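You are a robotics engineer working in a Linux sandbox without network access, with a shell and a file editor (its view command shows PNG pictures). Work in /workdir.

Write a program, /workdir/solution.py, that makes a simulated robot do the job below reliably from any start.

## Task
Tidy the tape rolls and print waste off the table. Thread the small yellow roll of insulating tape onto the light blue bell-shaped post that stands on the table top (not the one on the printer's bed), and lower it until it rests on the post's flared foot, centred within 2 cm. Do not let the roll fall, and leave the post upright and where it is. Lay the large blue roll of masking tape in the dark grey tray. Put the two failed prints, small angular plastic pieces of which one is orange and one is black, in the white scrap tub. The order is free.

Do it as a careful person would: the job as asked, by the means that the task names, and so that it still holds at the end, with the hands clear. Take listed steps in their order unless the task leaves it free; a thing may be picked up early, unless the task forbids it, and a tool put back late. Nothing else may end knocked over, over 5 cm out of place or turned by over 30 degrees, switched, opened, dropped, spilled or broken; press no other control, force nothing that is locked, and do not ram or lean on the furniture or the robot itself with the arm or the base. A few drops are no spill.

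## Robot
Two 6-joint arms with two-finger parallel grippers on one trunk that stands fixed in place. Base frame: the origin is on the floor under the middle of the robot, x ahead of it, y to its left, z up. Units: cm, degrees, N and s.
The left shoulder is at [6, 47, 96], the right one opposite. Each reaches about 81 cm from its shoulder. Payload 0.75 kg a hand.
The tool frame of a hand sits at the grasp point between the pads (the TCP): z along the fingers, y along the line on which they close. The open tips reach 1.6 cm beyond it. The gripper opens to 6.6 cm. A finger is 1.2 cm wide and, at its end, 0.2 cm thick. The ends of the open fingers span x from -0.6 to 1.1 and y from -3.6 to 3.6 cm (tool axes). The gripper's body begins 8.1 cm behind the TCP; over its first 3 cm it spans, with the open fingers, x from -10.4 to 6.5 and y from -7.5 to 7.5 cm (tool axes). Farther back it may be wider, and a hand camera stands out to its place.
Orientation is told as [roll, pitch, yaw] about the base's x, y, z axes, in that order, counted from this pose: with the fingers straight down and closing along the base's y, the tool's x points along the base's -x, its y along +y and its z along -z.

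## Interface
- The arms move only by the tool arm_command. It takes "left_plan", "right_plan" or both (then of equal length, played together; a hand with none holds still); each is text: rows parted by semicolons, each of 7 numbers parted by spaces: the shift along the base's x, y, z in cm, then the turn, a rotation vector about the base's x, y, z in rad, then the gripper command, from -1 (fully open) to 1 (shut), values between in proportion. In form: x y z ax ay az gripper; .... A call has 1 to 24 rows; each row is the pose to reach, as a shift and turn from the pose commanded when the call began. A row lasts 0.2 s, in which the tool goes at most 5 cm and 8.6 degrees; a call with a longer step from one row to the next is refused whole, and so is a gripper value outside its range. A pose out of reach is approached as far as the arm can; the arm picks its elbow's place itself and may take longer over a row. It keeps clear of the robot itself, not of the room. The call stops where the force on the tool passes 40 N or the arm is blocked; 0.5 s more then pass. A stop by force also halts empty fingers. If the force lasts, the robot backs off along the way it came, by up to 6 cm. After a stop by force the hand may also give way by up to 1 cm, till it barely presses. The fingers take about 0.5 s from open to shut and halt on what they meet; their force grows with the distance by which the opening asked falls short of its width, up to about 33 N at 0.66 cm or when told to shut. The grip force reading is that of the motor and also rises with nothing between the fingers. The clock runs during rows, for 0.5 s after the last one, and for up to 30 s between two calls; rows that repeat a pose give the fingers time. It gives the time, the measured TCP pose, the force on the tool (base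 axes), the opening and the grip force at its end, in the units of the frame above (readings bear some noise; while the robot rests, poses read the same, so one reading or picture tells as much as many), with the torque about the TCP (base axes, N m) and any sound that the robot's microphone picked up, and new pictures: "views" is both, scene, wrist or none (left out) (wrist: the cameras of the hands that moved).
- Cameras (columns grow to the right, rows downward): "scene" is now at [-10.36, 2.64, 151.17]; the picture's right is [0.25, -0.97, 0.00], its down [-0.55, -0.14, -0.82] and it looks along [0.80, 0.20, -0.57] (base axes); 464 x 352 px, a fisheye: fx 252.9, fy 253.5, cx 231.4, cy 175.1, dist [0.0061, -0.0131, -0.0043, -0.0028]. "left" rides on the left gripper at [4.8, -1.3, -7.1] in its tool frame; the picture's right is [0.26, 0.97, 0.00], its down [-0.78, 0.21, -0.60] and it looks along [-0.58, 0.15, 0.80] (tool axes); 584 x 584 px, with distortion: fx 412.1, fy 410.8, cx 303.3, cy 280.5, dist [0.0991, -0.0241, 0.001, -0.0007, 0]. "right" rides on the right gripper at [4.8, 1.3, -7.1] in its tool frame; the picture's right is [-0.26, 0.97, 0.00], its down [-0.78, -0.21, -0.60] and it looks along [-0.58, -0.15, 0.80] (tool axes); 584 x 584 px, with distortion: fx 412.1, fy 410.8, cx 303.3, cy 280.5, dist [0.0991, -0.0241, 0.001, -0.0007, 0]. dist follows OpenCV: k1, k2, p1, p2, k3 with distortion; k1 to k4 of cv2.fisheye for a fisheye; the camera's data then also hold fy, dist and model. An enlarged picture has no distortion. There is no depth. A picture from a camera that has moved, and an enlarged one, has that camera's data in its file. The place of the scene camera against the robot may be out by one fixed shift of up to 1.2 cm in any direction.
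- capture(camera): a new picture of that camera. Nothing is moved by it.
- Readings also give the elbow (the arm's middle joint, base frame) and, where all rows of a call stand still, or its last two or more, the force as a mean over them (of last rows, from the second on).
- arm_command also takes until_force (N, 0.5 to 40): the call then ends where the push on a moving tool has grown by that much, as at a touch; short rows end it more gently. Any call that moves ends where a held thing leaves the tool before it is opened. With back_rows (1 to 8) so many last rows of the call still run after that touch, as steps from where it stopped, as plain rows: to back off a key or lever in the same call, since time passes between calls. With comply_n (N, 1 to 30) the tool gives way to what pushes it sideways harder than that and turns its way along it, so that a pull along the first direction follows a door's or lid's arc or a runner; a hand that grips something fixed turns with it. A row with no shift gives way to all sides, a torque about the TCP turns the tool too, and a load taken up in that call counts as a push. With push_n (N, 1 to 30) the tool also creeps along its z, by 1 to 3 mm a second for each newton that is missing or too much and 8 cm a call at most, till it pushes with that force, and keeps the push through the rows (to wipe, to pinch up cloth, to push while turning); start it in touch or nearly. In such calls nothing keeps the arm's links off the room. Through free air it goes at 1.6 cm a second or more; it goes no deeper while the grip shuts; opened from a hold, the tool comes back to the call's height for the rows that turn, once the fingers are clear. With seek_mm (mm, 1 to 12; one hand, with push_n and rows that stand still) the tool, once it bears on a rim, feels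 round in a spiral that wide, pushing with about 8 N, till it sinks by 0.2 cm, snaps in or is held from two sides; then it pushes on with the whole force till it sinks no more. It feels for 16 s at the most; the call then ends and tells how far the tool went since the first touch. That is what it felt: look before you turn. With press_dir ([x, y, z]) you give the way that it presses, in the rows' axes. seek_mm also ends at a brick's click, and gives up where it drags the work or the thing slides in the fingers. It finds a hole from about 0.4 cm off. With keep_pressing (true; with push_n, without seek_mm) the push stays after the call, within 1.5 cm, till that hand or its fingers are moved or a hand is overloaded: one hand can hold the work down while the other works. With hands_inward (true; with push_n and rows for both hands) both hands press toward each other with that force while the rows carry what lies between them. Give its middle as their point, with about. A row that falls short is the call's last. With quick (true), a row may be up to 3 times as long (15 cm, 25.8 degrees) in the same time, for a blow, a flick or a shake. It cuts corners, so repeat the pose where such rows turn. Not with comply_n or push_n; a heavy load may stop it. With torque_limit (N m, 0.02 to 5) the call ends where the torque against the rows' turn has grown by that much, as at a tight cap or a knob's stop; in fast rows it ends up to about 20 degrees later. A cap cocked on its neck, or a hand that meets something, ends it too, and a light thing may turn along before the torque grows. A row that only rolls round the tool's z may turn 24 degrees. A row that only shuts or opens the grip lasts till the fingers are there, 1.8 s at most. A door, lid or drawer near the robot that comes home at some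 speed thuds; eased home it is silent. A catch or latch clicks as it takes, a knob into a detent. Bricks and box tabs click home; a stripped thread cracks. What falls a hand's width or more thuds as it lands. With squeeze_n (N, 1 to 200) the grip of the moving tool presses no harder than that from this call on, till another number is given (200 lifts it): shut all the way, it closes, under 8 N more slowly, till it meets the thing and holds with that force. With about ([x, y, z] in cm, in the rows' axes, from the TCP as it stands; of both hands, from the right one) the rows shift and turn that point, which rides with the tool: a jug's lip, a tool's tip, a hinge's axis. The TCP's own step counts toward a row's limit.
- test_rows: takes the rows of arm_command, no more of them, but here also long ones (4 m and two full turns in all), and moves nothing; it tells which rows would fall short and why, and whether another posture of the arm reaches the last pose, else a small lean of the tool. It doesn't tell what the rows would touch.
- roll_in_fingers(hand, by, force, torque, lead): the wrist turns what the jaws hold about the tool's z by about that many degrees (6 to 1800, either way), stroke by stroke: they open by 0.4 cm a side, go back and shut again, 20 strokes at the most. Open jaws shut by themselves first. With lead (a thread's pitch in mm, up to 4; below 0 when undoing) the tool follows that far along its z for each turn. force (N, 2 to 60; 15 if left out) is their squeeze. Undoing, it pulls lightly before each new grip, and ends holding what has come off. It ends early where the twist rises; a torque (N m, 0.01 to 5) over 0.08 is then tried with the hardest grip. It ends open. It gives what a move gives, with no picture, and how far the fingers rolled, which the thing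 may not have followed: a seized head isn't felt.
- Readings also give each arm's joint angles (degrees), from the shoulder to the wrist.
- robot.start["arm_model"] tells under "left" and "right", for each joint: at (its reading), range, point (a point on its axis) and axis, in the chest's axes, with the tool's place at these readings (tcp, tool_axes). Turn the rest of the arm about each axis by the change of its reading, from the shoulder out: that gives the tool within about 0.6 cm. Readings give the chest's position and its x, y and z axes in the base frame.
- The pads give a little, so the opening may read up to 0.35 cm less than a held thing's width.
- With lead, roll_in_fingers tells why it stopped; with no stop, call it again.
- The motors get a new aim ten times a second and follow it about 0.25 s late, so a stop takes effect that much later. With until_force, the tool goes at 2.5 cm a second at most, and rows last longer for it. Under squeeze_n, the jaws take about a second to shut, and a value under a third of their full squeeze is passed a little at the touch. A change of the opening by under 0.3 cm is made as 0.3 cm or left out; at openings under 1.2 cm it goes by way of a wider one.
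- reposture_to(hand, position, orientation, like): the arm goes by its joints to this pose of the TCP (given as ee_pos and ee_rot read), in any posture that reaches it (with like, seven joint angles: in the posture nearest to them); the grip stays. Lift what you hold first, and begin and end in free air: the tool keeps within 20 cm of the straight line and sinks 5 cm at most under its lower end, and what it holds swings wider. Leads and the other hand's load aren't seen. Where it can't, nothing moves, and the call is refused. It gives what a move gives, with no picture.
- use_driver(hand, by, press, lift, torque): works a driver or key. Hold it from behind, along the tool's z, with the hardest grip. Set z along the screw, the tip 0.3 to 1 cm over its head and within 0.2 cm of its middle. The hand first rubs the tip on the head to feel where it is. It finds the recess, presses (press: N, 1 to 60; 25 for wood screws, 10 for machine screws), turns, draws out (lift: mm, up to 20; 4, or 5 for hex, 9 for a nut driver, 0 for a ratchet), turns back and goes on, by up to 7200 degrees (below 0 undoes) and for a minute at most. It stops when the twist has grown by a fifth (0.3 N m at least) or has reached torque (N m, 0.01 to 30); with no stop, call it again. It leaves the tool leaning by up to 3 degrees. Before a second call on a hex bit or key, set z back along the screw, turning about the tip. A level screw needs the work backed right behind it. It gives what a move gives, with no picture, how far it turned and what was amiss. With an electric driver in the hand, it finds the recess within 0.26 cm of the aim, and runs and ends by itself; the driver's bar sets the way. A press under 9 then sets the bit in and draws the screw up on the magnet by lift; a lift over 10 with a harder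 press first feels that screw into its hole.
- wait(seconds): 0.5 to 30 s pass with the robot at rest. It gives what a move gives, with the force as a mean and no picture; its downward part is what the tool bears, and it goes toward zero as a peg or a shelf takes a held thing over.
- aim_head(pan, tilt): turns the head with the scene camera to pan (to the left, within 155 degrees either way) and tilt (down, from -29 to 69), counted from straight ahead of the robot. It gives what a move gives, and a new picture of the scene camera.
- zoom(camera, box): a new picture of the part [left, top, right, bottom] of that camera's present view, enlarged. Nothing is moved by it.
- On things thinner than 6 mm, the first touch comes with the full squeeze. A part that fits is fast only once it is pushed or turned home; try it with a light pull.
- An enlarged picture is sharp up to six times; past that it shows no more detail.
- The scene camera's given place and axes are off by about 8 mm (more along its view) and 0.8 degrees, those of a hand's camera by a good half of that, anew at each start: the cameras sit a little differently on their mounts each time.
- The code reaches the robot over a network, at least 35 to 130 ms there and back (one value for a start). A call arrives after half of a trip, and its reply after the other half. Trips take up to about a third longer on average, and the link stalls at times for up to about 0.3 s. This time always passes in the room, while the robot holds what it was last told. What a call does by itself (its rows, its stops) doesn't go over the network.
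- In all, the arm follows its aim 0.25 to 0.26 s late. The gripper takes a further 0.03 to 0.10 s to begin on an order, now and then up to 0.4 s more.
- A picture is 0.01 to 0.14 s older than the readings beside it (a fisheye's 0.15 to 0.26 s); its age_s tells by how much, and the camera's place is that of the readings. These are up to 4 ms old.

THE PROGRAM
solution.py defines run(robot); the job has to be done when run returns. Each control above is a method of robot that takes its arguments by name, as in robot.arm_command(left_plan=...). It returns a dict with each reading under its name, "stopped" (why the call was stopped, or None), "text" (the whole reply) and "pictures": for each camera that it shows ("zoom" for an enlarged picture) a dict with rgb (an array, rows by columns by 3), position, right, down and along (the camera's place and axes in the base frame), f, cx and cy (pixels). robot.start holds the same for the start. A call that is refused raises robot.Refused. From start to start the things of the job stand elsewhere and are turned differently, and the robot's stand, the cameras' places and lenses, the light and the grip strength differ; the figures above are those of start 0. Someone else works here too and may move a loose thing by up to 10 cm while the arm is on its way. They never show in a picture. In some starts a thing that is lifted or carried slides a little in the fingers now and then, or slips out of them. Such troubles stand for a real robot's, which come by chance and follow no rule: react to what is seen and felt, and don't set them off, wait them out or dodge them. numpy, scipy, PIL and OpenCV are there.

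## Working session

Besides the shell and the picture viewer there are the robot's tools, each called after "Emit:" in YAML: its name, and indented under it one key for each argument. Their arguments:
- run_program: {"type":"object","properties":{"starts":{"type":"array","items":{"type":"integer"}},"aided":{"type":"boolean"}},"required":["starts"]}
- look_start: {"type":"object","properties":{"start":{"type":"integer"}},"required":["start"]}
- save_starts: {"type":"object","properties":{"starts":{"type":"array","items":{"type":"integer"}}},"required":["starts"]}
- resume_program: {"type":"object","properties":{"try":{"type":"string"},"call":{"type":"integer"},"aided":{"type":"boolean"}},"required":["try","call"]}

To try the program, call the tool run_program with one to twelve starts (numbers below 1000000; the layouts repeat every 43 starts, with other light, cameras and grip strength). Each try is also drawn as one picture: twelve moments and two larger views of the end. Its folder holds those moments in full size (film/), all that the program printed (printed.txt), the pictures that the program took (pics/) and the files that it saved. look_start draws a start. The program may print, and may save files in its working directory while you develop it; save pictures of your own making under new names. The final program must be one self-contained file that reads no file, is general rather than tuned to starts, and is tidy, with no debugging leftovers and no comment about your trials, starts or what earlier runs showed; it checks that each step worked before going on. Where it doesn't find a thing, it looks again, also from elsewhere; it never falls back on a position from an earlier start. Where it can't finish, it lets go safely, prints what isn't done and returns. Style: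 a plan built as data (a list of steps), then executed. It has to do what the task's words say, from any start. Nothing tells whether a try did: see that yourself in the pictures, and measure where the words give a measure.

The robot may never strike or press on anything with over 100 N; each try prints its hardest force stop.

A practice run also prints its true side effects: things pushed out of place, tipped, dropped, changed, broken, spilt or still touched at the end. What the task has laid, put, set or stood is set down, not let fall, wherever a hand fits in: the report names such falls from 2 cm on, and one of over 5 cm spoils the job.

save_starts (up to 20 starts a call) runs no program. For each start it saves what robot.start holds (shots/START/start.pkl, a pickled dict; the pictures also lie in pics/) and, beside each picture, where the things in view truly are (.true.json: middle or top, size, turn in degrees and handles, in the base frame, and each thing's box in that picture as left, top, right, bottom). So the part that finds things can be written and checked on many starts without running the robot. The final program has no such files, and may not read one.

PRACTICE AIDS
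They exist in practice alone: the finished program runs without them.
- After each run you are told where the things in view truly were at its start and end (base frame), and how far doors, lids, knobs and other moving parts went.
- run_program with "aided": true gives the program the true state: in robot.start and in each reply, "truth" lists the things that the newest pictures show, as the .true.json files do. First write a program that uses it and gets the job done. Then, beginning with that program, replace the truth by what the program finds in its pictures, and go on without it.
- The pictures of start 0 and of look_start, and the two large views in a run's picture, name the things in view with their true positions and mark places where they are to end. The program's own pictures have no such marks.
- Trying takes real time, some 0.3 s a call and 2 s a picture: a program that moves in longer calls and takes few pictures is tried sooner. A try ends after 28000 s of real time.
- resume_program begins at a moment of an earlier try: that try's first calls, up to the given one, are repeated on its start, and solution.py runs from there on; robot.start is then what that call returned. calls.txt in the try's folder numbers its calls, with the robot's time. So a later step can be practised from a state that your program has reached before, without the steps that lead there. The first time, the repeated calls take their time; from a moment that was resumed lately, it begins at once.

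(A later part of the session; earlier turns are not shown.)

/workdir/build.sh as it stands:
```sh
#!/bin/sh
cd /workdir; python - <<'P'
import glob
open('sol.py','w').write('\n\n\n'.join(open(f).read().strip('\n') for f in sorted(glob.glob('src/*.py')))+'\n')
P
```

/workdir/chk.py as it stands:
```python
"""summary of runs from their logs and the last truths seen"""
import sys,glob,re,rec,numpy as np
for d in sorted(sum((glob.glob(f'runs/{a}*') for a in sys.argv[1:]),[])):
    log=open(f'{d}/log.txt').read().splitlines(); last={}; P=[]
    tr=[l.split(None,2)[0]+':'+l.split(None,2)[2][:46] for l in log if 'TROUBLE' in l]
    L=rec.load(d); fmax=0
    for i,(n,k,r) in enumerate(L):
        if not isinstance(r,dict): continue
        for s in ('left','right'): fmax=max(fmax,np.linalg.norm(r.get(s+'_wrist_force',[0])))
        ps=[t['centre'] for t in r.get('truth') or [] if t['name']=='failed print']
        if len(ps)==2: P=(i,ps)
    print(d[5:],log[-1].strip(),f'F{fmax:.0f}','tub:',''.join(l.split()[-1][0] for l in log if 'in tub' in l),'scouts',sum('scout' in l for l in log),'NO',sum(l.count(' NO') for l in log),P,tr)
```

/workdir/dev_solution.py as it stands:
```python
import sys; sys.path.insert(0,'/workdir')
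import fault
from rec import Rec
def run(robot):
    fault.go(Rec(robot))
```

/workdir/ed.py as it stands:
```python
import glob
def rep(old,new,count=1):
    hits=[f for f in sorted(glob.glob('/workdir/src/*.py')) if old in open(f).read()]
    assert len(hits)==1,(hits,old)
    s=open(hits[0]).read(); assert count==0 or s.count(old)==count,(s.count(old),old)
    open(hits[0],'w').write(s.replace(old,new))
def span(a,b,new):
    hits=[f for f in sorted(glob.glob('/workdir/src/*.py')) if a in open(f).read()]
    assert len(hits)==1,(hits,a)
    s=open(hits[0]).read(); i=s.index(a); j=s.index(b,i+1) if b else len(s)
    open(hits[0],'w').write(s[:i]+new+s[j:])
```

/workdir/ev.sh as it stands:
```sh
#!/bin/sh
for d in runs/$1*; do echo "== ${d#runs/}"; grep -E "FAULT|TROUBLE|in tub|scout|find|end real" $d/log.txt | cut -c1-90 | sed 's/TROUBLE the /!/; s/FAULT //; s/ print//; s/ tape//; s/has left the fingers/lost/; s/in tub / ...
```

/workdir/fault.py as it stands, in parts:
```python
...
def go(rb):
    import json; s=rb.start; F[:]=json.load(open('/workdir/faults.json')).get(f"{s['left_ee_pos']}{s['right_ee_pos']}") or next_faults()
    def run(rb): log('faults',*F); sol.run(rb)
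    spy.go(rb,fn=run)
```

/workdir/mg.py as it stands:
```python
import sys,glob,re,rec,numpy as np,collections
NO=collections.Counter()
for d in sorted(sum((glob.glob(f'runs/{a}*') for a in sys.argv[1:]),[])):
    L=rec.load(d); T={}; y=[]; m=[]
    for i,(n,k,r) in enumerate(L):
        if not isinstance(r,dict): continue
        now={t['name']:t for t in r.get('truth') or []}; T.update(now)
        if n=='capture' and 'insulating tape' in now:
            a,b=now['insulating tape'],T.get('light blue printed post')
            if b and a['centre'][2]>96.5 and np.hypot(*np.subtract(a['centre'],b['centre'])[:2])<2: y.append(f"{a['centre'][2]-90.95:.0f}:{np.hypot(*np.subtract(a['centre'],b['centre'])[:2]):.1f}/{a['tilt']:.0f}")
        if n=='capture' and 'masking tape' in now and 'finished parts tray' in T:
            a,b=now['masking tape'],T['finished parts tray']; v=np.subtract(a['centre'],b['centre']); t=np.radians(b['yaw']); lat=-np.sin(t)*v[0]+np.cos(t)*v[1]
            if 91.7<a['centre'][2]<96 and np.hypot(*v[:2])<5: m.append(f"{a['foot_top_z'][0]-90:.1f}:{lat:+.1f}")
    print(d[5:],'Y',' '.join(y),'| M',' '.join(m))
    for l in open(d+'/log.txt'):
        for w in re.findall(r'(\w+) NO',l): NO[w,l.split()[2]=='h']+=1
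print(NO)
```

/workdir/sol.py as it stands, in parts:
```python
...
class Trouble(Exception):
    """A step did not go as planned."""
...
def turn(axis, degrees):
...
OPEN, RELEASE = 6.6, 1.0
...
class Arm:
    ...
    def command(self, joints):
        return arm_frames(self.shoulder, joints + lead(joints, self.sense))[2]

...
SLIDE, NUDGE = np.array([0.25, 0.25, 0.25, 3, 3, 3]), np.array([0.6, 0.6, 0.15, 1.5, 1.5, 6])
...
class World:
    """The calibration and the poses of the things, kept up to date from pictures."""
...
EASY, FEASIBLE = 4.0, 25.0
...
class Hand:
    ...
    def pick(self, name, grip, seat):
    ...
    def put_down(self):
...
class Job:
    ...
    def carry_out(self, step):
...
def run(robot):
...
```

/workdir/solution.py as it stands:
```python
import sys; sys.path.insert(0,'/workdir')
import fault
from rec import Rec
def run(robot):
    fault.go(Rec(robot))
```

Emit:
run_program:
  starts: [344,356,365,366,367,368,370,371]
  aided: true

```text
start 344: the program ran to its end; ended at 443 s after 214 calls; force stops 0; side effects: none; picture: runs/021_start344/film.png
truly, at the start (base frame, cm): insulating tape middle [34.1, 23.0, 90.9], turned 12.0 degrees; light blue printed post middle [31.4, 9.8, 96.9], turned -90.0 degrees; masking tape middle [36.6, 39.6, 91.2], turned -62.0 degrees; finished parts tray middle [58.5, 10.5, 91.4], turned -88.0 degrees; failed print middle [28.8, -11.1, 91.3], turned 60.0 degrees; scrap tub middle [61.3, -6.2, 93.5], turned -90.0 degrees; failed print middle [40.5, -4.9, 91.3], turned -16.0 degrees; bed cleaner spray trigger middle [55.5, -36.7, 108.0], turned to -0.0 degrees (shut 0.0, open 20.0); bed cleaner spray middle [57.0, -34.0, 101.2], turned 60.0 degrees; stop key middle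 [65.4, 25.7, 106.1], slid to -0.0 (shut 0.0, open 0.3); print key middle [65.4, 29.3, 106.1], slid to -0.0 (shut 0.0, open 0.3); feed key middle [65.4, 25.7, 103.0], slid to -0.0 (shut 0.0, open 0.3); heat key middle [65.4, 29.3, 103.0], slid to -0.0 (shut 0.0, open 0.3); home key middle [65.4, 25.7, 99.9], slid to -0.0 (shut 0.0, open 0.3); bed key middle [65.4, 29.3, 99.9], slid to -0.0 (shut 0.0, open 0.3); printer power switch middle [65.2, 29.3, 96.7], turned to 14.0 degrees (shut -14.0, open 14.0)
truly, at the end (base frame, cm): insulating tape middle [31.5, 9.7, 95.8], turned -1.0 degrees; light blue printed post middle [31.5, 9.7, 96.9], turned -90.0 degrees; masking tape middle [58.6, 10.6, 91.6], turned -78.0 degrees; finished parts tray middle [58.5, 10.5, 91.4], turned -88.0 degrees; scrap tub middle [61.9, -6.1, 93.5], turned -88.0 degrees; bed cleaner spray trigger middle [55.5, -36.7, 108.0], turned to -0.0 degrees (shut 0.0, open 20.0); bed cleaner spray middle [57.0, -34.0, 101.2], turned 60.0 degrees; hex key middle [55.0, 64.0, 90.2], turned -78.0 degrees; pliers middle [57.3, 41.0, 90.8], turned 82.0 degrees
truly, parts that move: bed cleaner spray trigger turns from 0 (shut) to 20 (open) degrees: -0 at the start, -0 to -0 on the way, -0 at the end; stop key slides from 0 (shut) to 3 (open) mm: -0 at the start, -0 to -0 on the way, -0 at the end; print key slides from 0 (shut) to 3 (open) mm: -0 at the start, -0 to -0 on the way, -0 at the end; feed key slides from 0 (shut) to 3 (open) mm: -0 at the start, -0 to -0 on the way, -0 at the end; heat key slides from 0 (shut) to 3 (open) mm: -0 at the start, -0 to -0 on the way, -0 at the end; home key slides from 0 (shut) to 3 (open) mm: -0 at the start, -0 to -0 on the way, -0 at the end; bed key slides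 from 0 (shut) to 3 (open) mm: -0 at the start, -0 to -0 on the way, -0 at the end; printer power switch turns from -14 (shut) to 14 (open) degrees: 14 at the start, 14 to 14 on the way, 14 at the end

start 356: the program ran to its end; ended at 479 s after 195 calls; force stops 0; side effects: masking tape was dropped, not set down; picture: runs/021_start356/film.png
truly, at the start (base frame, cm): insulating tape middle [42.6, 24.9, 90.9], turned -97.0 degrees; light blue printed post middle [30.1, 13.6, 96.9], turned -90.0 degrees; masking tape middle [42.1, 41.6, 91.2], turned -109.0 degrees; finished parts tray middle [56.0, 18.2, 91.4], turned -90.0 degrees; failed print middle [47.0, -5.1, 91.3], turned -32.0 degrees; scrap tub middle [58.0, -2.0, 93.5], turned -90.0 degrees; failed print middle [35.0, -12.0, 91.3], turned -39.0 degrees; bed cleaner spray middle [57.0, -29.0, 101.2], turned 60.0 degrees; stop key middle [65.4, 30.7, 106.1], slid to -0.0 (shut 0.0, open 0.3); feed key middle [65.4, 30.7, 103.0], slid to -0.0 (shut 0.0, open 0.3); print key middle [65.4, 34.3, 106.1], slid to -0.0 (shut 0.0, open 0.3); heat key middle [65.4, 34.3, 103.0], slid to -0.0 (shut 0.0, open 0.3); home key middle [65.4, 30.7, 99.9], slid to -0.0 (shut 0.0, open 0.3); bed key middle [65.4, 34.3, 99.9], slid to -0.0 (shut 0.0, open 0.3); printer power switch middle [65.2, 34.3, 96.7], turned to 14.0 degrees (shut -14.0, open 14.0)
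truly, at the end (base frame, cm): insulating tape middle [29.9, 13.3, 95.7], turned 101.0 degrees; light blue printed post middle [29.9, 13.3, 96.9], turned -90.0 degrees; masking tape middle [55.7, 20.4, 91.6], turned 103.0 degrees; finished parts tray middle [56.1, 18.2, 91.4], turned -89.0 degrees; scrap tub middle [58.0, -2.0, 93.5], turned -90.0 degrees; bed cleaner spray trigger middle [55.5, -31.7, 108.0], turned to -0.0 degrees (shut 0.0, open 20.0); bed cleaner spray middle [57.0, -29.0, 101.2], turned 60.0 degrees; pliers middle [57.3, 46.0, 90.8], turned 82.0 degrees
truly, parts that move: stop key slides from 0 (shut) to 3 (open) mm: -0 at the start, -0 to -0 on the way, -0 at the end; feed key slides from 0 (shut) to 3 (open) mm: -0 at the start, -0 to -0 on the way, -0 at the end; print key slides from 0 (shut) to 3 (open) mm: -0 at the start, -0 to -0 on the way, -0 at the end; heat key slides from 0 (shut) to 3 (open) mm: -0 at the start, -0 to -0 on the way, -0 at the end; home key slides from 0 (shut) to 3 (open) mm: -0 at the start, -0 to -0 on the way, -0 at the end; bed key slides from 0 (shut) to 3 (open) mm: -0 at the start, -0 to -0 on the way, -0 at the end; printer power switch turns from -14 (shut) to 14 (open) degrees: 14 at the start, 14 to 14 on the way, 14 at the end; bed cleaner spray trigger turns from 0 (shut) to 20 (open) degrees: -0 at the start, -0 to -0 on the way, -0 at the end

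start 365: the program ran to its end; ended at 290 s after 136 calls; force stops 0; side effects: none; picture: runs/021_start365/film.png
truly, at the start (base frame, cm): insulating tape middle [43.9, 24.9, 90.9], turned 138.0 degrees; light blue printed post middle [43.9, 6.2, 96.9], turned -90.0 degrees; masking tape middle [36.4, 40.3, 91.2], turned -91.0 degrees; finished parts tray middle [58.5, 10.5, 91.4], turned -88.0 degrees; failed print middle [28.9, -6.1, 91.3], turned 140.0 degrees; scrap tub middle [54.8, -6.5, 93.5], turned 3.0 degrees; failed print middle [42.4, -16.3, 91.3], turned -79.0 degrees; bed cleaner spray trigger middle [55.5, -36.7, 108.0], turned to -0.0 degrees (shut 0.0, open 20.0); bed cleaner spray middle [57.0, -34.0, 101.2], turned 60.0 degrees; stop key middle [65.4, 25.7, 106.1], slid to -0.0 (shut 0.0, open 0.3); feed key middle [65.4, 25.7, 103.0], slid to -0.0 (shut 0.0, open 0.3); print key middle [65.4, 29.3, 106.1], slid to -0.0 (shut 0.0, open 0.3); home key middle [65.4, 25.7, 99.9], slid to -0.0 (shut 0.0, open 0.3); heat key middle [65.4, 29.3, 103.0], slid to -0.0 (shut 0.0, open 0.3)
truly, at the end (base frame, cm): insulating tape middle [43.9, 6.2, 95.8], turned 119.0 degrees; light blue printed post middle [43.9, 6.2, 96.9], turned -90.0 degrees; masking tape middle [58.7, 10.9, 91.6], turned -100.0 degrees; finished parts tray middle [58.5, 10.5, 91.4], turned -88.0 degrees; scrap tub middle [54.9, -6.5, 93.5], turned 3.0 degrees; bed cleaner spray trigger middle [55.5, -36.7, 108.0], turned to -0.0 degrees (shut 0.0, open 20.0); bed cleaner spray middle [57.0, -34.0, 101.2], turned 60.0 degrees; pliers middle [57.3, 41.0, 90.8], turned 82.0 degrees; hex key middle [55.0, 64.0, 90.2], turned -78.0 degrees
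truly, parts that move: bed cleaner spray trigger turns from 0 (shut) to 20 (open) degrees: -0 at the start, -0 to -0 on the way, -0 at the end; stop key slides from 0 (shut) to 3 (open) mm: -0 at the start, -0 to -0 on the way, -0 at the end; feed key slides from 0 (shut) to 3 (open) mm: -0 at the start, -0 to -0 on the way, -0 at the end; print key slides from 0 (shut) to 3 (open) mm: -0 at the start, -0 to -0 on the way, -0 at the end; home key slides from 0 (shut) to 3 (open) mm: -0 at the start, -0 to -0 on the way, -0 at the end; heat key slides from 0 (shut) to 3 (open) mm: -0 at the start, -0 to -0 on the way, -0 at the end; bench scale tare button slides from 0 (shut) to 2 (open) mm: -0 at the start, -0 to -0 on the way, -0 at the end; filament dryer door turns from 0 (shut) to 110 (open) degrees: 0 at the start, 0 to 0 on the way, 0 at the end

start 366: the program ran to its end; ended at 290 s after 135 calls; force stops 0; side effects: none; picture: runs/021_start366/film.png
truly, at the start (base frame, cm): insulating tape middle [46.7, -1.6, 90.9], turned -7.0 degrees; light blue printed post middle [46.0, -13.3, 96.9], turned -90.0 degrees; masking tape middle [32.5, 16.9, 91.2], turned -18.0 degrees; finished parts tray middle [58.5, -4.5, 91.4], turned -88.0 degrees; failed print middle [45.2, -24.1, 91.3], turned 90.0 degrees; scrap tub middle [61.3, -21.5, 93.5], turned -3.0 degrees; failed print middle [40.8, -32.5, 91.3], turned -149.0 degrees; bed cleaner spray trigger middle [55.5, -51.7, 108.0], turned to -0.0 degrees (shut 0.0, open 20.0); sponge middle [56.0, -34.0, 91.6]; hex key middle [55.0, 49.0, 90.2], turned -78.0 degrees; bed cleaner spray middle [57.0, -49.0, 101.2], turned 60.0 degrees; filament curl middle [63.2, -21.6, 91.1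], turned -3.0 degrees; printed test cube middle [58.5, 66.0, 91.0], turned 21.0 degrees; pliers middle [57.3, 26.0, 90.8], turned 82.0 degrees
truly, at the end (base frame, cm): insulating tape middle [46.0, -13.3, 95.8], turned 5.0 degrees; light blue printed post middle [46.0, -13.3, 96.9], turned -90.0 degrees; masking tape middle [58.5, -4.8, 91.6], turned -76.0 degrees; finished parts tray middle [58.5, -4.5, 91.4], turned -88.0 degrees; failed print middle [62.5, -20.9, 93.0], turned 119.0 degrees; scrap tub middle [61.3, -21.5, 93.5], turned -3.0 degrees; failed print middle [59.8, -21.3, 92.9], turned -27.0 degrees; bed cleaner spray trigger middle [55.5, -51.7, 108.0], turned to -0.0 degrees (shut 0.0, open 20.0); bed cleaner spray middle [57.0, -49.0, 101.2], turned 60.0 degrees; hex key middle [55.0, 49.0, 90.2], turned -78.0 degrees; sponge middle [56.0, -34.0, 91.6]
truly, parts that move: bed cleaner spray trigger turns from 0 (shut) to 20 (open) degrees: -0 at the start, -0 to -0 on the way, -0 at the end; filament dryer door turns from 0 (shut) to 110 (open) degrees: 0 at the start, 0 to 0 on the way, 0 at the end; bench scale tare button slides from 0 (shut) to 2 (open) mm: -0 at the start, -0 to -0 on the way, -0 at the end; top drawer unit drawer slides from 0 (shut) to 455 (open) mm: 0 at the start, 0 to 0 on the way, 0 at the end; dryer dial turns from 0 (shut) to 240 (open) degrees: 0 at the start, 0 to 0 on the way, 0 at the end; stop key slides from 0 (shut) to 3 (open) mm: -0 at the start, -0 to -0 on the way, -0 at the end; feed key slides from 0 (shut) to 3 (open) mm: -0 at the start, -0 to -0 on the way, -0 at the end; home key slides from 0 (shut) to 3 (open) mm: -0 at the start, -0 to -0 on the way, -0 at the end

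start 367: the program ran to its end; ended at 328 s after 147 calls; force stops 0; side effects: none; picture: runs/021_start367/film.png
truly, at the start (base frame, cm): insulating tape middle [31.5, 15.5, 90.9], turned 168.0 degrees; light blue printed post middle [33.1, -3.8, 96.9], turned -90.0 degrees; masking tape middle [35.3, 28.4, 91.2], turned 37.0 degrees; finished parts tray middle [58.5, 5.5, 91.4], turned -88.0 degrees; failed print middle [45.4, -7.7, 91.3], turned -10.0 degrees; scrap tub middle [58.0, -12.0, 93.5], turned -90.0 degrees; failed print middle [46.3, -22.2, 91.3], turned -150.0 degrees; sponge middle [56.0, -24.0, 91.6]; stop key middle [65.4, 20.6, 106.1], slid to -0.0 (shut 0.0, open 0.3); feed key middle [65.4, 20.6, 103.0], slid to -0.0 (shut 0.0, open 0.3); heat key middle [65.4, 24.3, 103.0], slid to -0.0 (shut 0.0, open 0.3); home key middle [65.4, 20.6, 99.9], slid to -0.0 (shut 0.0, open 0.3); bed cleaner spray trigger middle [55.5, -41.7, 108.0], turned to -0.0 degrees (shut 0.0, open 20.0); bed key middle [65.4, 24.3, 99.9], slid to -0.0 (shut 0.0, open 0.3)
truly, at the end (base frame, cm): insulating tape middle [33.2, -3.9, 95.8], turned 158.0 degrees; light blue printed post middle [33.3, -3.9, 96.9], turned -90.0 degrees; masking tape middle [58.5, 6.7, 91.6], turned 46.0 degrees; finished parts tray middle [58.5, 5.5, 91.4], turned -88.0 degrees; scrap tub middle [58.0, -12.0, 93.5], turned -90.0 degrees; bed cleaner spray trigger middle [55.5, -41.7, 108.0], turned to -0.0 degrees (shut 0.0, open 20.0); bed cleaner spray middle [57.0, -39.0, 101.2], turned 60.0 degrees; hex key middle [55.0, 59.0, 90.2], turned -78.0 degrees; pliers middle [57.3, 36.0, 90.8], turned 82.0 degrees
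truly, parts that move: stop key slides from 0 (shut) to 3 (open) mm: -0 at the start, -0 to -0 on the way, -0 at the end; feed key slides from 0 (shut) to 3 (open) mm: -0 at the start, -0 to -0 on the way, -0 at the end; heat key slides from 0 (shut) to 3 (open) mm: -0 at the start, -0 to -0 on the way, -0 at the end; home key slides from 0 (shut) to 3 (open) mm: -0 at the start, -0 to -0 on the way, -0 at the end; bed cleaner spray trigger turns from 0 (shut) to 20 (open) degrees: -0 at the start, -0 to -0 on the way, -0 at the end; bed key slides from 0 (shut) to 3 (open) mm: -0 at the start, -0 to -0 on the way, -0 at the end; bench scale tare button slides from 0 (shut) to 2 (open) mm: -0 at the start, -0 to -0 on the way, -0 at the end; filament dryer door turns from 0 (shut) to 110 (open) degrees: 0 at the start, 0 to 0 on the way, 0 at the end

start 368: the program ran to its end; ended at 312 s after 136 calls; force stops 0; side effects: none; picture: runs/021_start368/film.png
truly, at the start (base frame, cm): insulating tape middle [46.3, 15.3, 90.9], turned 158.0 degrees; light blue printed post middle [41.0, 3.4, 96.9], turned -90.0 degrees; masking tape middle [45.7, 29.5, 91.2], turned -41.0 degrees; finished parts tray middle [59.3, 0.8, 91.4], turned 178.0 degrees; failed print middle [34.0, -21.0, 91.3], turned 144.0 degrees; scrap tub middle [63.0, -17.0, 93.5], turned -90.0 degrees; failed print middle [49.0, -27.1, 91.3], turned 119.0 degrees; stop key middle [70.4, 15.7, 106.1], slid to -0.0 (shut 0.0, open 0.3); print key middle [70.4, 19.3, 106.1], slid to -0.0 (shut 0.0, open 0.3)
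truly, at the end (base frame, cm): insulating tape middle [41.2, 3.3, 95.8], turned 142.0 degrees; light blue printed post middle [41.2, 3.3, 96.9], turned -90.0 degrees; masking tape middle [58.5, 1.0, 91.6], turned -82.0 degrees; finished parts tray middle [59.3, 0.8, 91.4], turned 178.0 degrees; scrap tub middle [63.0, -17.0, 93.5], turned -90.0 degrees; bed cleaner spray trigger middle [60.5, -46.7, 108.0], turned to -0.0 degrees (shut 0.0, open 20.0); bed cleaner spray middle [62.0, -44.0, 101.2], turned 60.0 degrees; hex key middle [60.0, 54.0, 90.2], turned -78.0 degrees
truly, parts that move: stop key slides from 0 (shut) to 3 (open) mm: -0 at the start, -0 to -0 on the way, -0 at the end; print key slides from 0 (shut) to 3 (open) mm: -0 at the start, -0 to -0 on the way, -0 at the end; bed cleaner spray trigger turns from 0 (shut) to 20 (open) degrees: -0 at the start, -0 to -0 on the way, -0 at the end; bench scale tare button slides from 0 (shut) to 2 (open) mm: -0 at the start, -0 to -0 on the way, -0 at the end; filament dryer door turns from 0 (shut) to 110 (open) degrees: 0 at the start, 0 to 0 on the way, 0 at the end; feed key slides from 0 (shut) to 3 (open) mm: -0 at the start, -0 to -0 on the way, -0 at the end; home key slides from 0 (shut) to 3 (open) mm: -0 at the start, -0 to -0 on the way, -0 at the end; dryer dial turns from 0 (shut) to 240 (open) degrees: 0 at the start, 0 to 0 on the way, 0 at the end

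start 370: the program ran to its end; ended at 294 s after 140 calls; force stops 0; side effects: none; picture: runs/021_start370/film.png
truly, at the start (base frame, cm): insulating tape middle [50.9, 36.3, 90.9], turned 0.0 degrees; light blue printed post middle [38.5, 18.2, 96.9], turned -90.0 degrees; masking tape middle [33.0, 38.3, 91.2], turned 75.0 degrees; finished parts tray middle [55.4, 18.9, 91.4], turned 0.0 degrees; failed print middle [35.6, 5.4, 91.3], turned 119.0 degrees; scrap tub middle [58.0, 3.0, 93.5], turned -90.0 degrees; failed print middle [39.1, -3.6, 91.3], turned -46.0 degrees; bed cleaner spray trigger middle [55.5, -26.7, 108.0], turned to -0.0 degrees (shut 0.0, open 20.0); bed cleaner spray middle [57.0, -24.0, 101.2], turned 60.0 degrees; stop key middle [65.4, 35.7, 106.1], slid to -0.0 (shut 0.0, open 0.3); feed key middle [65.4, 35.7, 103.0], slid to -0.0 (shut 0.0, open 0.3); print key middle [65.4, 39.3, 106.1], slid to -0.0 (shut 0.0, open 0.3); home key middle [65.4, 35.7, 99.9], slid to -0.0 (shut 0.0, open 0.3); heat key middle [65.4, 39.3, 103.0], slid to -0.0 (shut 0.0, open 0.3); bed key middle [65.4, 39.3, 99.9], slid to -0.0 (shut 0.0, open 0.3)
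truly, at the end (base frame, cm): insulating tape middle [38.6, 18.2, 95.8], turned -31.0 degrees; light blue printed post middle [38.6, 18.2, 96.9], turned -90.0 degrees; masking tape middle [55.5, 18.9, 91.6], turned 51.0 degrees; finished parts tray middle [55.4, 18.9, 91.4], turned -1.0 degrees; failed print middle [59.1, 2.6, 93.0], turned -164.0 degrees; scrap tub middle [58.0, 3.0, 93.5], turned -90.0 degrees; bed cleaner spray trigger middle [55.5, -26.7, 108.0], turned to -0.0 degrees (shut 0.0, open 20.0); pliers middle [57.3, 51.0, 90.8], turned 82.0 degrees; bed cleaner spray middle [57.0, -24.0, 101.2], turned 60.0 degrees
truly, parts that move: bed cleaner spray trigger turns from 0 (shut) to 20 (open) degrees: -0 at the start, -0 to -0 on the way, -0 at the end; stop key slides from 0 (shut) to 3 (open) mm: -0 at the start, -0 to -0 on the way, -0 at the end; feed key slides from 0 (shut) to 3 (open) mm: -0 at the start, -0 to -0 on the way, -0 at the end; print key slides from 0 (shut) to 3 (open) mm: -0 at the start, -0 to -0 on the way, -0 at the end; home key slides from 0 (shut) to 3 (open) mm: -0 at the start, -0 to -0 on the way, -0 at the end; heat key slides from 0 (shut) to 3 (open) mm: -0 at the start, -0 to -0 on the way, -0 at the end; bed key slides from 0 (shut) to 3 (open) mm: -0 at the start, -0 to -0 on the way, -0 at the end; bench scale tare button slides from 0 (shut) to 2 (open) mm: -0 at the start, -0 to -0 on the way, -0 at the end

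start 371: the program ran to its end; ended at 327 s after 148 calls; force stops 0; side effects: none; picture: runs/021_start371/film.png
truly, at the start (base frame, cm): insulating tape middle [45.8, 6.3, 90.9], turned 54.0 degrees; light blue printed post middle [33.7, 2.7, 96.9], turned -90.0 degrees; masking tape middle [38.1, 28.6, 91.2], turned 49.0 degrees; finished parts tray middle [58.5, 5.5, 91.4], turned -88.0 degrees; failed print middle [29.5, -16.9, 91.3], turned 36.0 degrees; scrap tub middle [58.0, -12.0, 93.5], turned -90.0 degrees; failed print middle [45.6, -21.9, 91.3], turned -129.0 degrees; sponge middle [56.0, -24.0, 91.6]; stop key middle [65.4, 20.6, 106.1], slid to -0.0 (shut 0.0, open 0.3); feed key middle [65.4, 20.6, 103.0], slid to -0.0 (shut 0.0, open 0.3); print key middle [65.4, 24.3, 106.1], slid to -0.0 (shut 0.0, open 0.3); heat key middle [65.4, 24.3, 103.0], slid to -0.0 (shut 0.0, open 0.3); home key middle [65.4, 20.6, 99.9], slid to -0.0 (shut 0.0, open 0.3); bed cleaner spray trigger middle [55.5, -41.7, 108.0], turned to -0.0 degrees (shut 0.0, open 20.0); bed key middle [65.4, 24.3, 99.9], slid to -0.0 (shut 0.0, open 0.3); printer power switch middle [65.2, 24.3, 96.7], turned to 14.0 degrees (shut -14.0, open 14.0)
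truly, at the end (base frame, cm): insulating tape middle [33.7, 2.8, 95.8], turned 37.0 degrees; light blue printed post middle [33.7, 2.8, 96.9], turned -90.0 degrees; masking tape middle [58.5, 6.7, 91.6], turned 57.0 degrees; finished parts tray middle [58.5, 5.5, 91.4], turned -88.0 degrees; scrap tub middle [58.0, -12.0, 93.5], turned -90.0 degrees; bed cleaner spray trigger middle [55.5, -41.7, 108.0], turned to -0.0 degrees (shut 0.0, open 20.0); bed cleaner spray middle [57.0, -39.0, 101.2], turned 60.0 degrees; hex key middle [55.0, 59.0, 90.2], turned -78.0 degrees; pliers middle [57.3, 36.0, 90.8], turned 82.0 degrees
truly, parts that move: stop key slides from 0 (shut) to 3 (open) mm: -0 at the start, -0 to -0 on the way, -0 at the end; feed key slides from 0 (shut) to 3 (open) mm: -0 at the start, -0 to -0 on the way, -0 at the end; print key slides from 0 (shut) to 3 (open) mm: -0 at the start, -0 to -0 on the way, -0 at the end; heat key slides from 0 (shut) to 3 (open) mm: -0 at the start, -0 to -0 on the way, -0 at the end; home key slides from 0 (shut) to 3 (open) mm: -0 at the start, -0 to -0 on the way, -0 at the end; bed cleaner spray trigger turns from 0 (shut) to 20 (open) degrees: -0 at the start, -0 to -0 on the way, -0 at the end; bed key slides from 0 (shut) to 3 (open) mm: -0 at the start, -0 to -0 on the way, -0 at the end; printer power switch turns from -14 (shut) to 14 (open) degrees: 14 at the start, 14 to 14 on the way, 14 at the end
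```

```bash
cd /workdir
./ev.sh 021 | cut -c1-420; python chk.py 021 | sed 's/end real.*cpu [0-9]*s//; s/\] *\[.[0-9]*:.*//' | cut -c1-130; python mg.py 021_start36 021_start37 | cut -c1-170
```

```text
== 021_start344
 18 twist:o:50; 27 !way to the tub has changed; 48 orange False; 50 orange True; 66 mid:b:0.4; 70 !black lost;103 black False;105 black False;107 black False;123 twist:m:15;126 !way to the tray has changed;162 twist:y:25;165 !yellow has turned in the fingers;171 !way to the post has changed;214 end real 710s cpu 150s;
== 021_start356
 18 mid:o:0.3; 22 !orange lost; 55 orange True; 71 mid:b:0.6; 75 !black lost;108 black False;110 black False;112 black False;128 mid:m:0.7;132 !masking lost;151 mid:y:0.7;155 !yellow lost;195 end real 718s cpu 168s;
== 021_start365
 33 orange True; 64 black True;136 end real 450s cpu 89s;
== 021_start366
 33 orange True; 64 black True;135 end real 445s cpu 92s;
== 021_start367
 13 !way to the orange has changed; 44 orange True; 76 black True;147 end real 560s cpu 109s;
== 021_start368
 33 orange True; 64 black True;136 end real 525s cpu 102s;
== 021_start370
 33 orange True; 65 black False; 67 black False; 69 black False;140 end real 504s cpu 103s;
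== 021_start371
 33 orange True; 45 !way to the black has changed; 76 black True;148 end real 536s cpu 113s;
021_start344 214  F32 tub: FTFFF scouts 0 NO 17 (214, [[62.4, -4.9, 93.0], [60.2, -7.2, 93.0]]) ['27:the way to the tub has change
021_start356 195  F29 tub: TFFF scouts 0 NO 6 (195, [[55.8, -1.0, 92.1], [59.2, -2.7, 92.1]]) ['22:the orange print has left the f
021_start365 136  F32 tub: TT scouts 0 NO 6 (136, [[55.7, -5.6, 93.0], [53.9, -5.3, 93.9]]) []
021_start366 135  F32 tub: TT scouts 0 NO 7 (135, [[62.5, -20.9, 93.0], [59.8, -21.3, 92.9]]) []
021_start367 147  F29 tub: TT scouts 0 NO 10 (147, [[57.5, -11.0, 91.7], [58.0, -12.7, 93.1]]) ['13:the way to the orange print ha
021_start368 136  F30 tub: TT scouts 0 NO 3 (136, [[63.9, -17.4, 93.0], [61.2, -18.0, 92.9]]) []
021_start370 140  F31 tub: TFFF scouts 0 NO 5 (140, [[59.1, 2.6, 93.0], [56.5, 3.3, 93.4]]) []
021_start371 148  F33 tub: TT scouts 0 NO 12 (148, [[59.4, -11.4, 92.4], [56.5, -12.3, 93.2]]) ['45:the way to the black print has
021_start365 Y 17:0.1/1 15:0.1/0 13:0.1/0 9:0.1/0 | M 3.0:+0.2 1.3:+0.0
021_start366 Y 17:0.1/1 15:0.1/0 13:0.0/1 9:0.1/0 | M 3.5:-0.1 1.6:-0.1
021_start367 Y 17:0.1/2 14:0.1/1 13:0.1/0 9:0.1/0 | M 3.0:+0.1 1.2:+0.0 0.4:+0.0
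021_start368 Y 17:0.2/1 15:0.1/0 13:0.1/0 8:0.1/1 | M 2.9:-0.1 1.2:-0.2 0.3:-0.2
021_start370 Y 17:0.2/0 14:0.0/0 12:0.1/1 9:0.1/0 | M 3.4:-0.1 1.8:+0.0
021_start371 Y 17:0.1/1 15:0.1/0 13:0.0/0 9:0.1/1 | M 3.1:-0.1 1.3:-0.1 0.4:+0.1
Counter({('blac', False): 15, ('oran', False): 10, ('mask', False): 5, ('tray', False): 3, ('fing', False): 3, ('tub', False): 2, ('oran', True): 2, ('blac', True): 2, ('
```

```bash
cd /workdir; python - <<'E'
from ed import rep, span
rep("""                                              orientation=orientation.tolist(), like=self.posture))
        self.aim = aim
""","""                                              orientation=orientation.tolist(), like=self.posture))
        self.aim = aim if np.abs(self.joints - joints).max() < 5 else self.command(self.joints)
""")
rep("""            reply = self.robot.arm_command(**{f'{self.side}_plan': plan}, views='none')
""","""            try:
                reply = self.robot.arm_command(**{f'{self.side}_plan': plan}, views='none')
            except self.robot.Refused as refusal:
                raise Trouble(f'a move of the {self.side} arm was refused: {refusal}') from refusal
""")
rep("except (Trouble, self.robot.Refused, np.linalg.LinAlgError) as trouble:","except (Trouble, np.linalg.LinAlgError) as trouble:")
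rep("self.robot, self.world = robot, World({side","self.world = World({side")
rep('''class Job:
    def __init__''','''class Job:
    """Carries out the steps, surveying the table after each attempt."""

    def __init__''')
rep('''    def carry_out(self, step):
''','''    def carry_out(self, step):
        """Tries until a survey shows the step done. A load that twice fails to be put down is put back."""
''')
rep('''def run(robot):
''','''def run(robot):
    """Goes through the plan twice: the second round takes up whatever the first one left undone."""
''')
rep('''    def pick(self, name, grip, seat):
''','''    def pick(self, name, grip, seat):
        """Looks at the seat and the thing, grips the thing so that it suits the seat, and lifts it."""
''')
rep('''    def put_down(self):
''','''    def put_down(self):
        """Carries the load to its seat, lowers it by sight and lets go."""
''')
rep('''class OverPost:
''','''class OverPost:
    """Down the shaft in stages, until the roll rests on the flared foot."""
''')
rep('''TUMBLES = turn(''','''TUMBLES = turn(''')
rep("RING_HEIGHT = 4.9\n","RING_HEIGHT = 4.9  # where the post's foot is as wide as the small roll's hole\n")
rep("CONVINCING = 1.85\n","CONVINCING = 1.85  # the merit of an outline's match from which a thing counts as found\n")
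rep("EASY, FEASIBLE = 4.0, 25.0\n","EASY, FEASIBLE = 4.0, 25.0  # costs below which a transfer needs no second thought, or can be done at all\n")
rep("OPEN, RELEASE = 6.6, 1.0\n","OPEN, RELEASE = 6.6, 1.0  # the full opening, and by how much the fingers part to let go\n")
rep("SLIDE, NUDGE = np","# How far a thing's pose may be off after sliding in the fingers, and after a nudge on the table.\nSLIDE, NUDGE = np")
rep("GRAIN = 0.5\n","GRAIN = 0.5  # the step of the coarse search\n")
E
./build.sh; awk 'length>120{print FNR": "length}' sol.py; grep -nE "print\(|open\(|import |start[0-9 ]|trial|run [0-9]|debug|TODO" sol.py | cut -c1-140; cp sol.py solution.py; cp sol.py bak/sol_022.py; python -c "import solution"; wc solution.py
```

```text
10:from collections import namedtuple
11:from contextlib import suppress
13:import cv2
14:import numpy as np
15:from scipy import ndimage
16:from scipy.optimize import differential_evolution
17:from scipy.spatial.transform import Rotation
597:        trials = step * np.eye(19, 18, -1).reshape(19, 1, 3, 6)
598:        seers = inverse(chain_poses(cameras, self.values[cameras.blocks] + trials))
599:        seen = chain_poses(things, self.values[things.blocks] + trials)
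788:        start = align(view, clear, pattern, expected, covariance)
1567:            print(f'not done: the {step.thing} to the {step.seat.goal} (last trouble: {troubles[step]})')
 1567  8939 79161 solution.py
```

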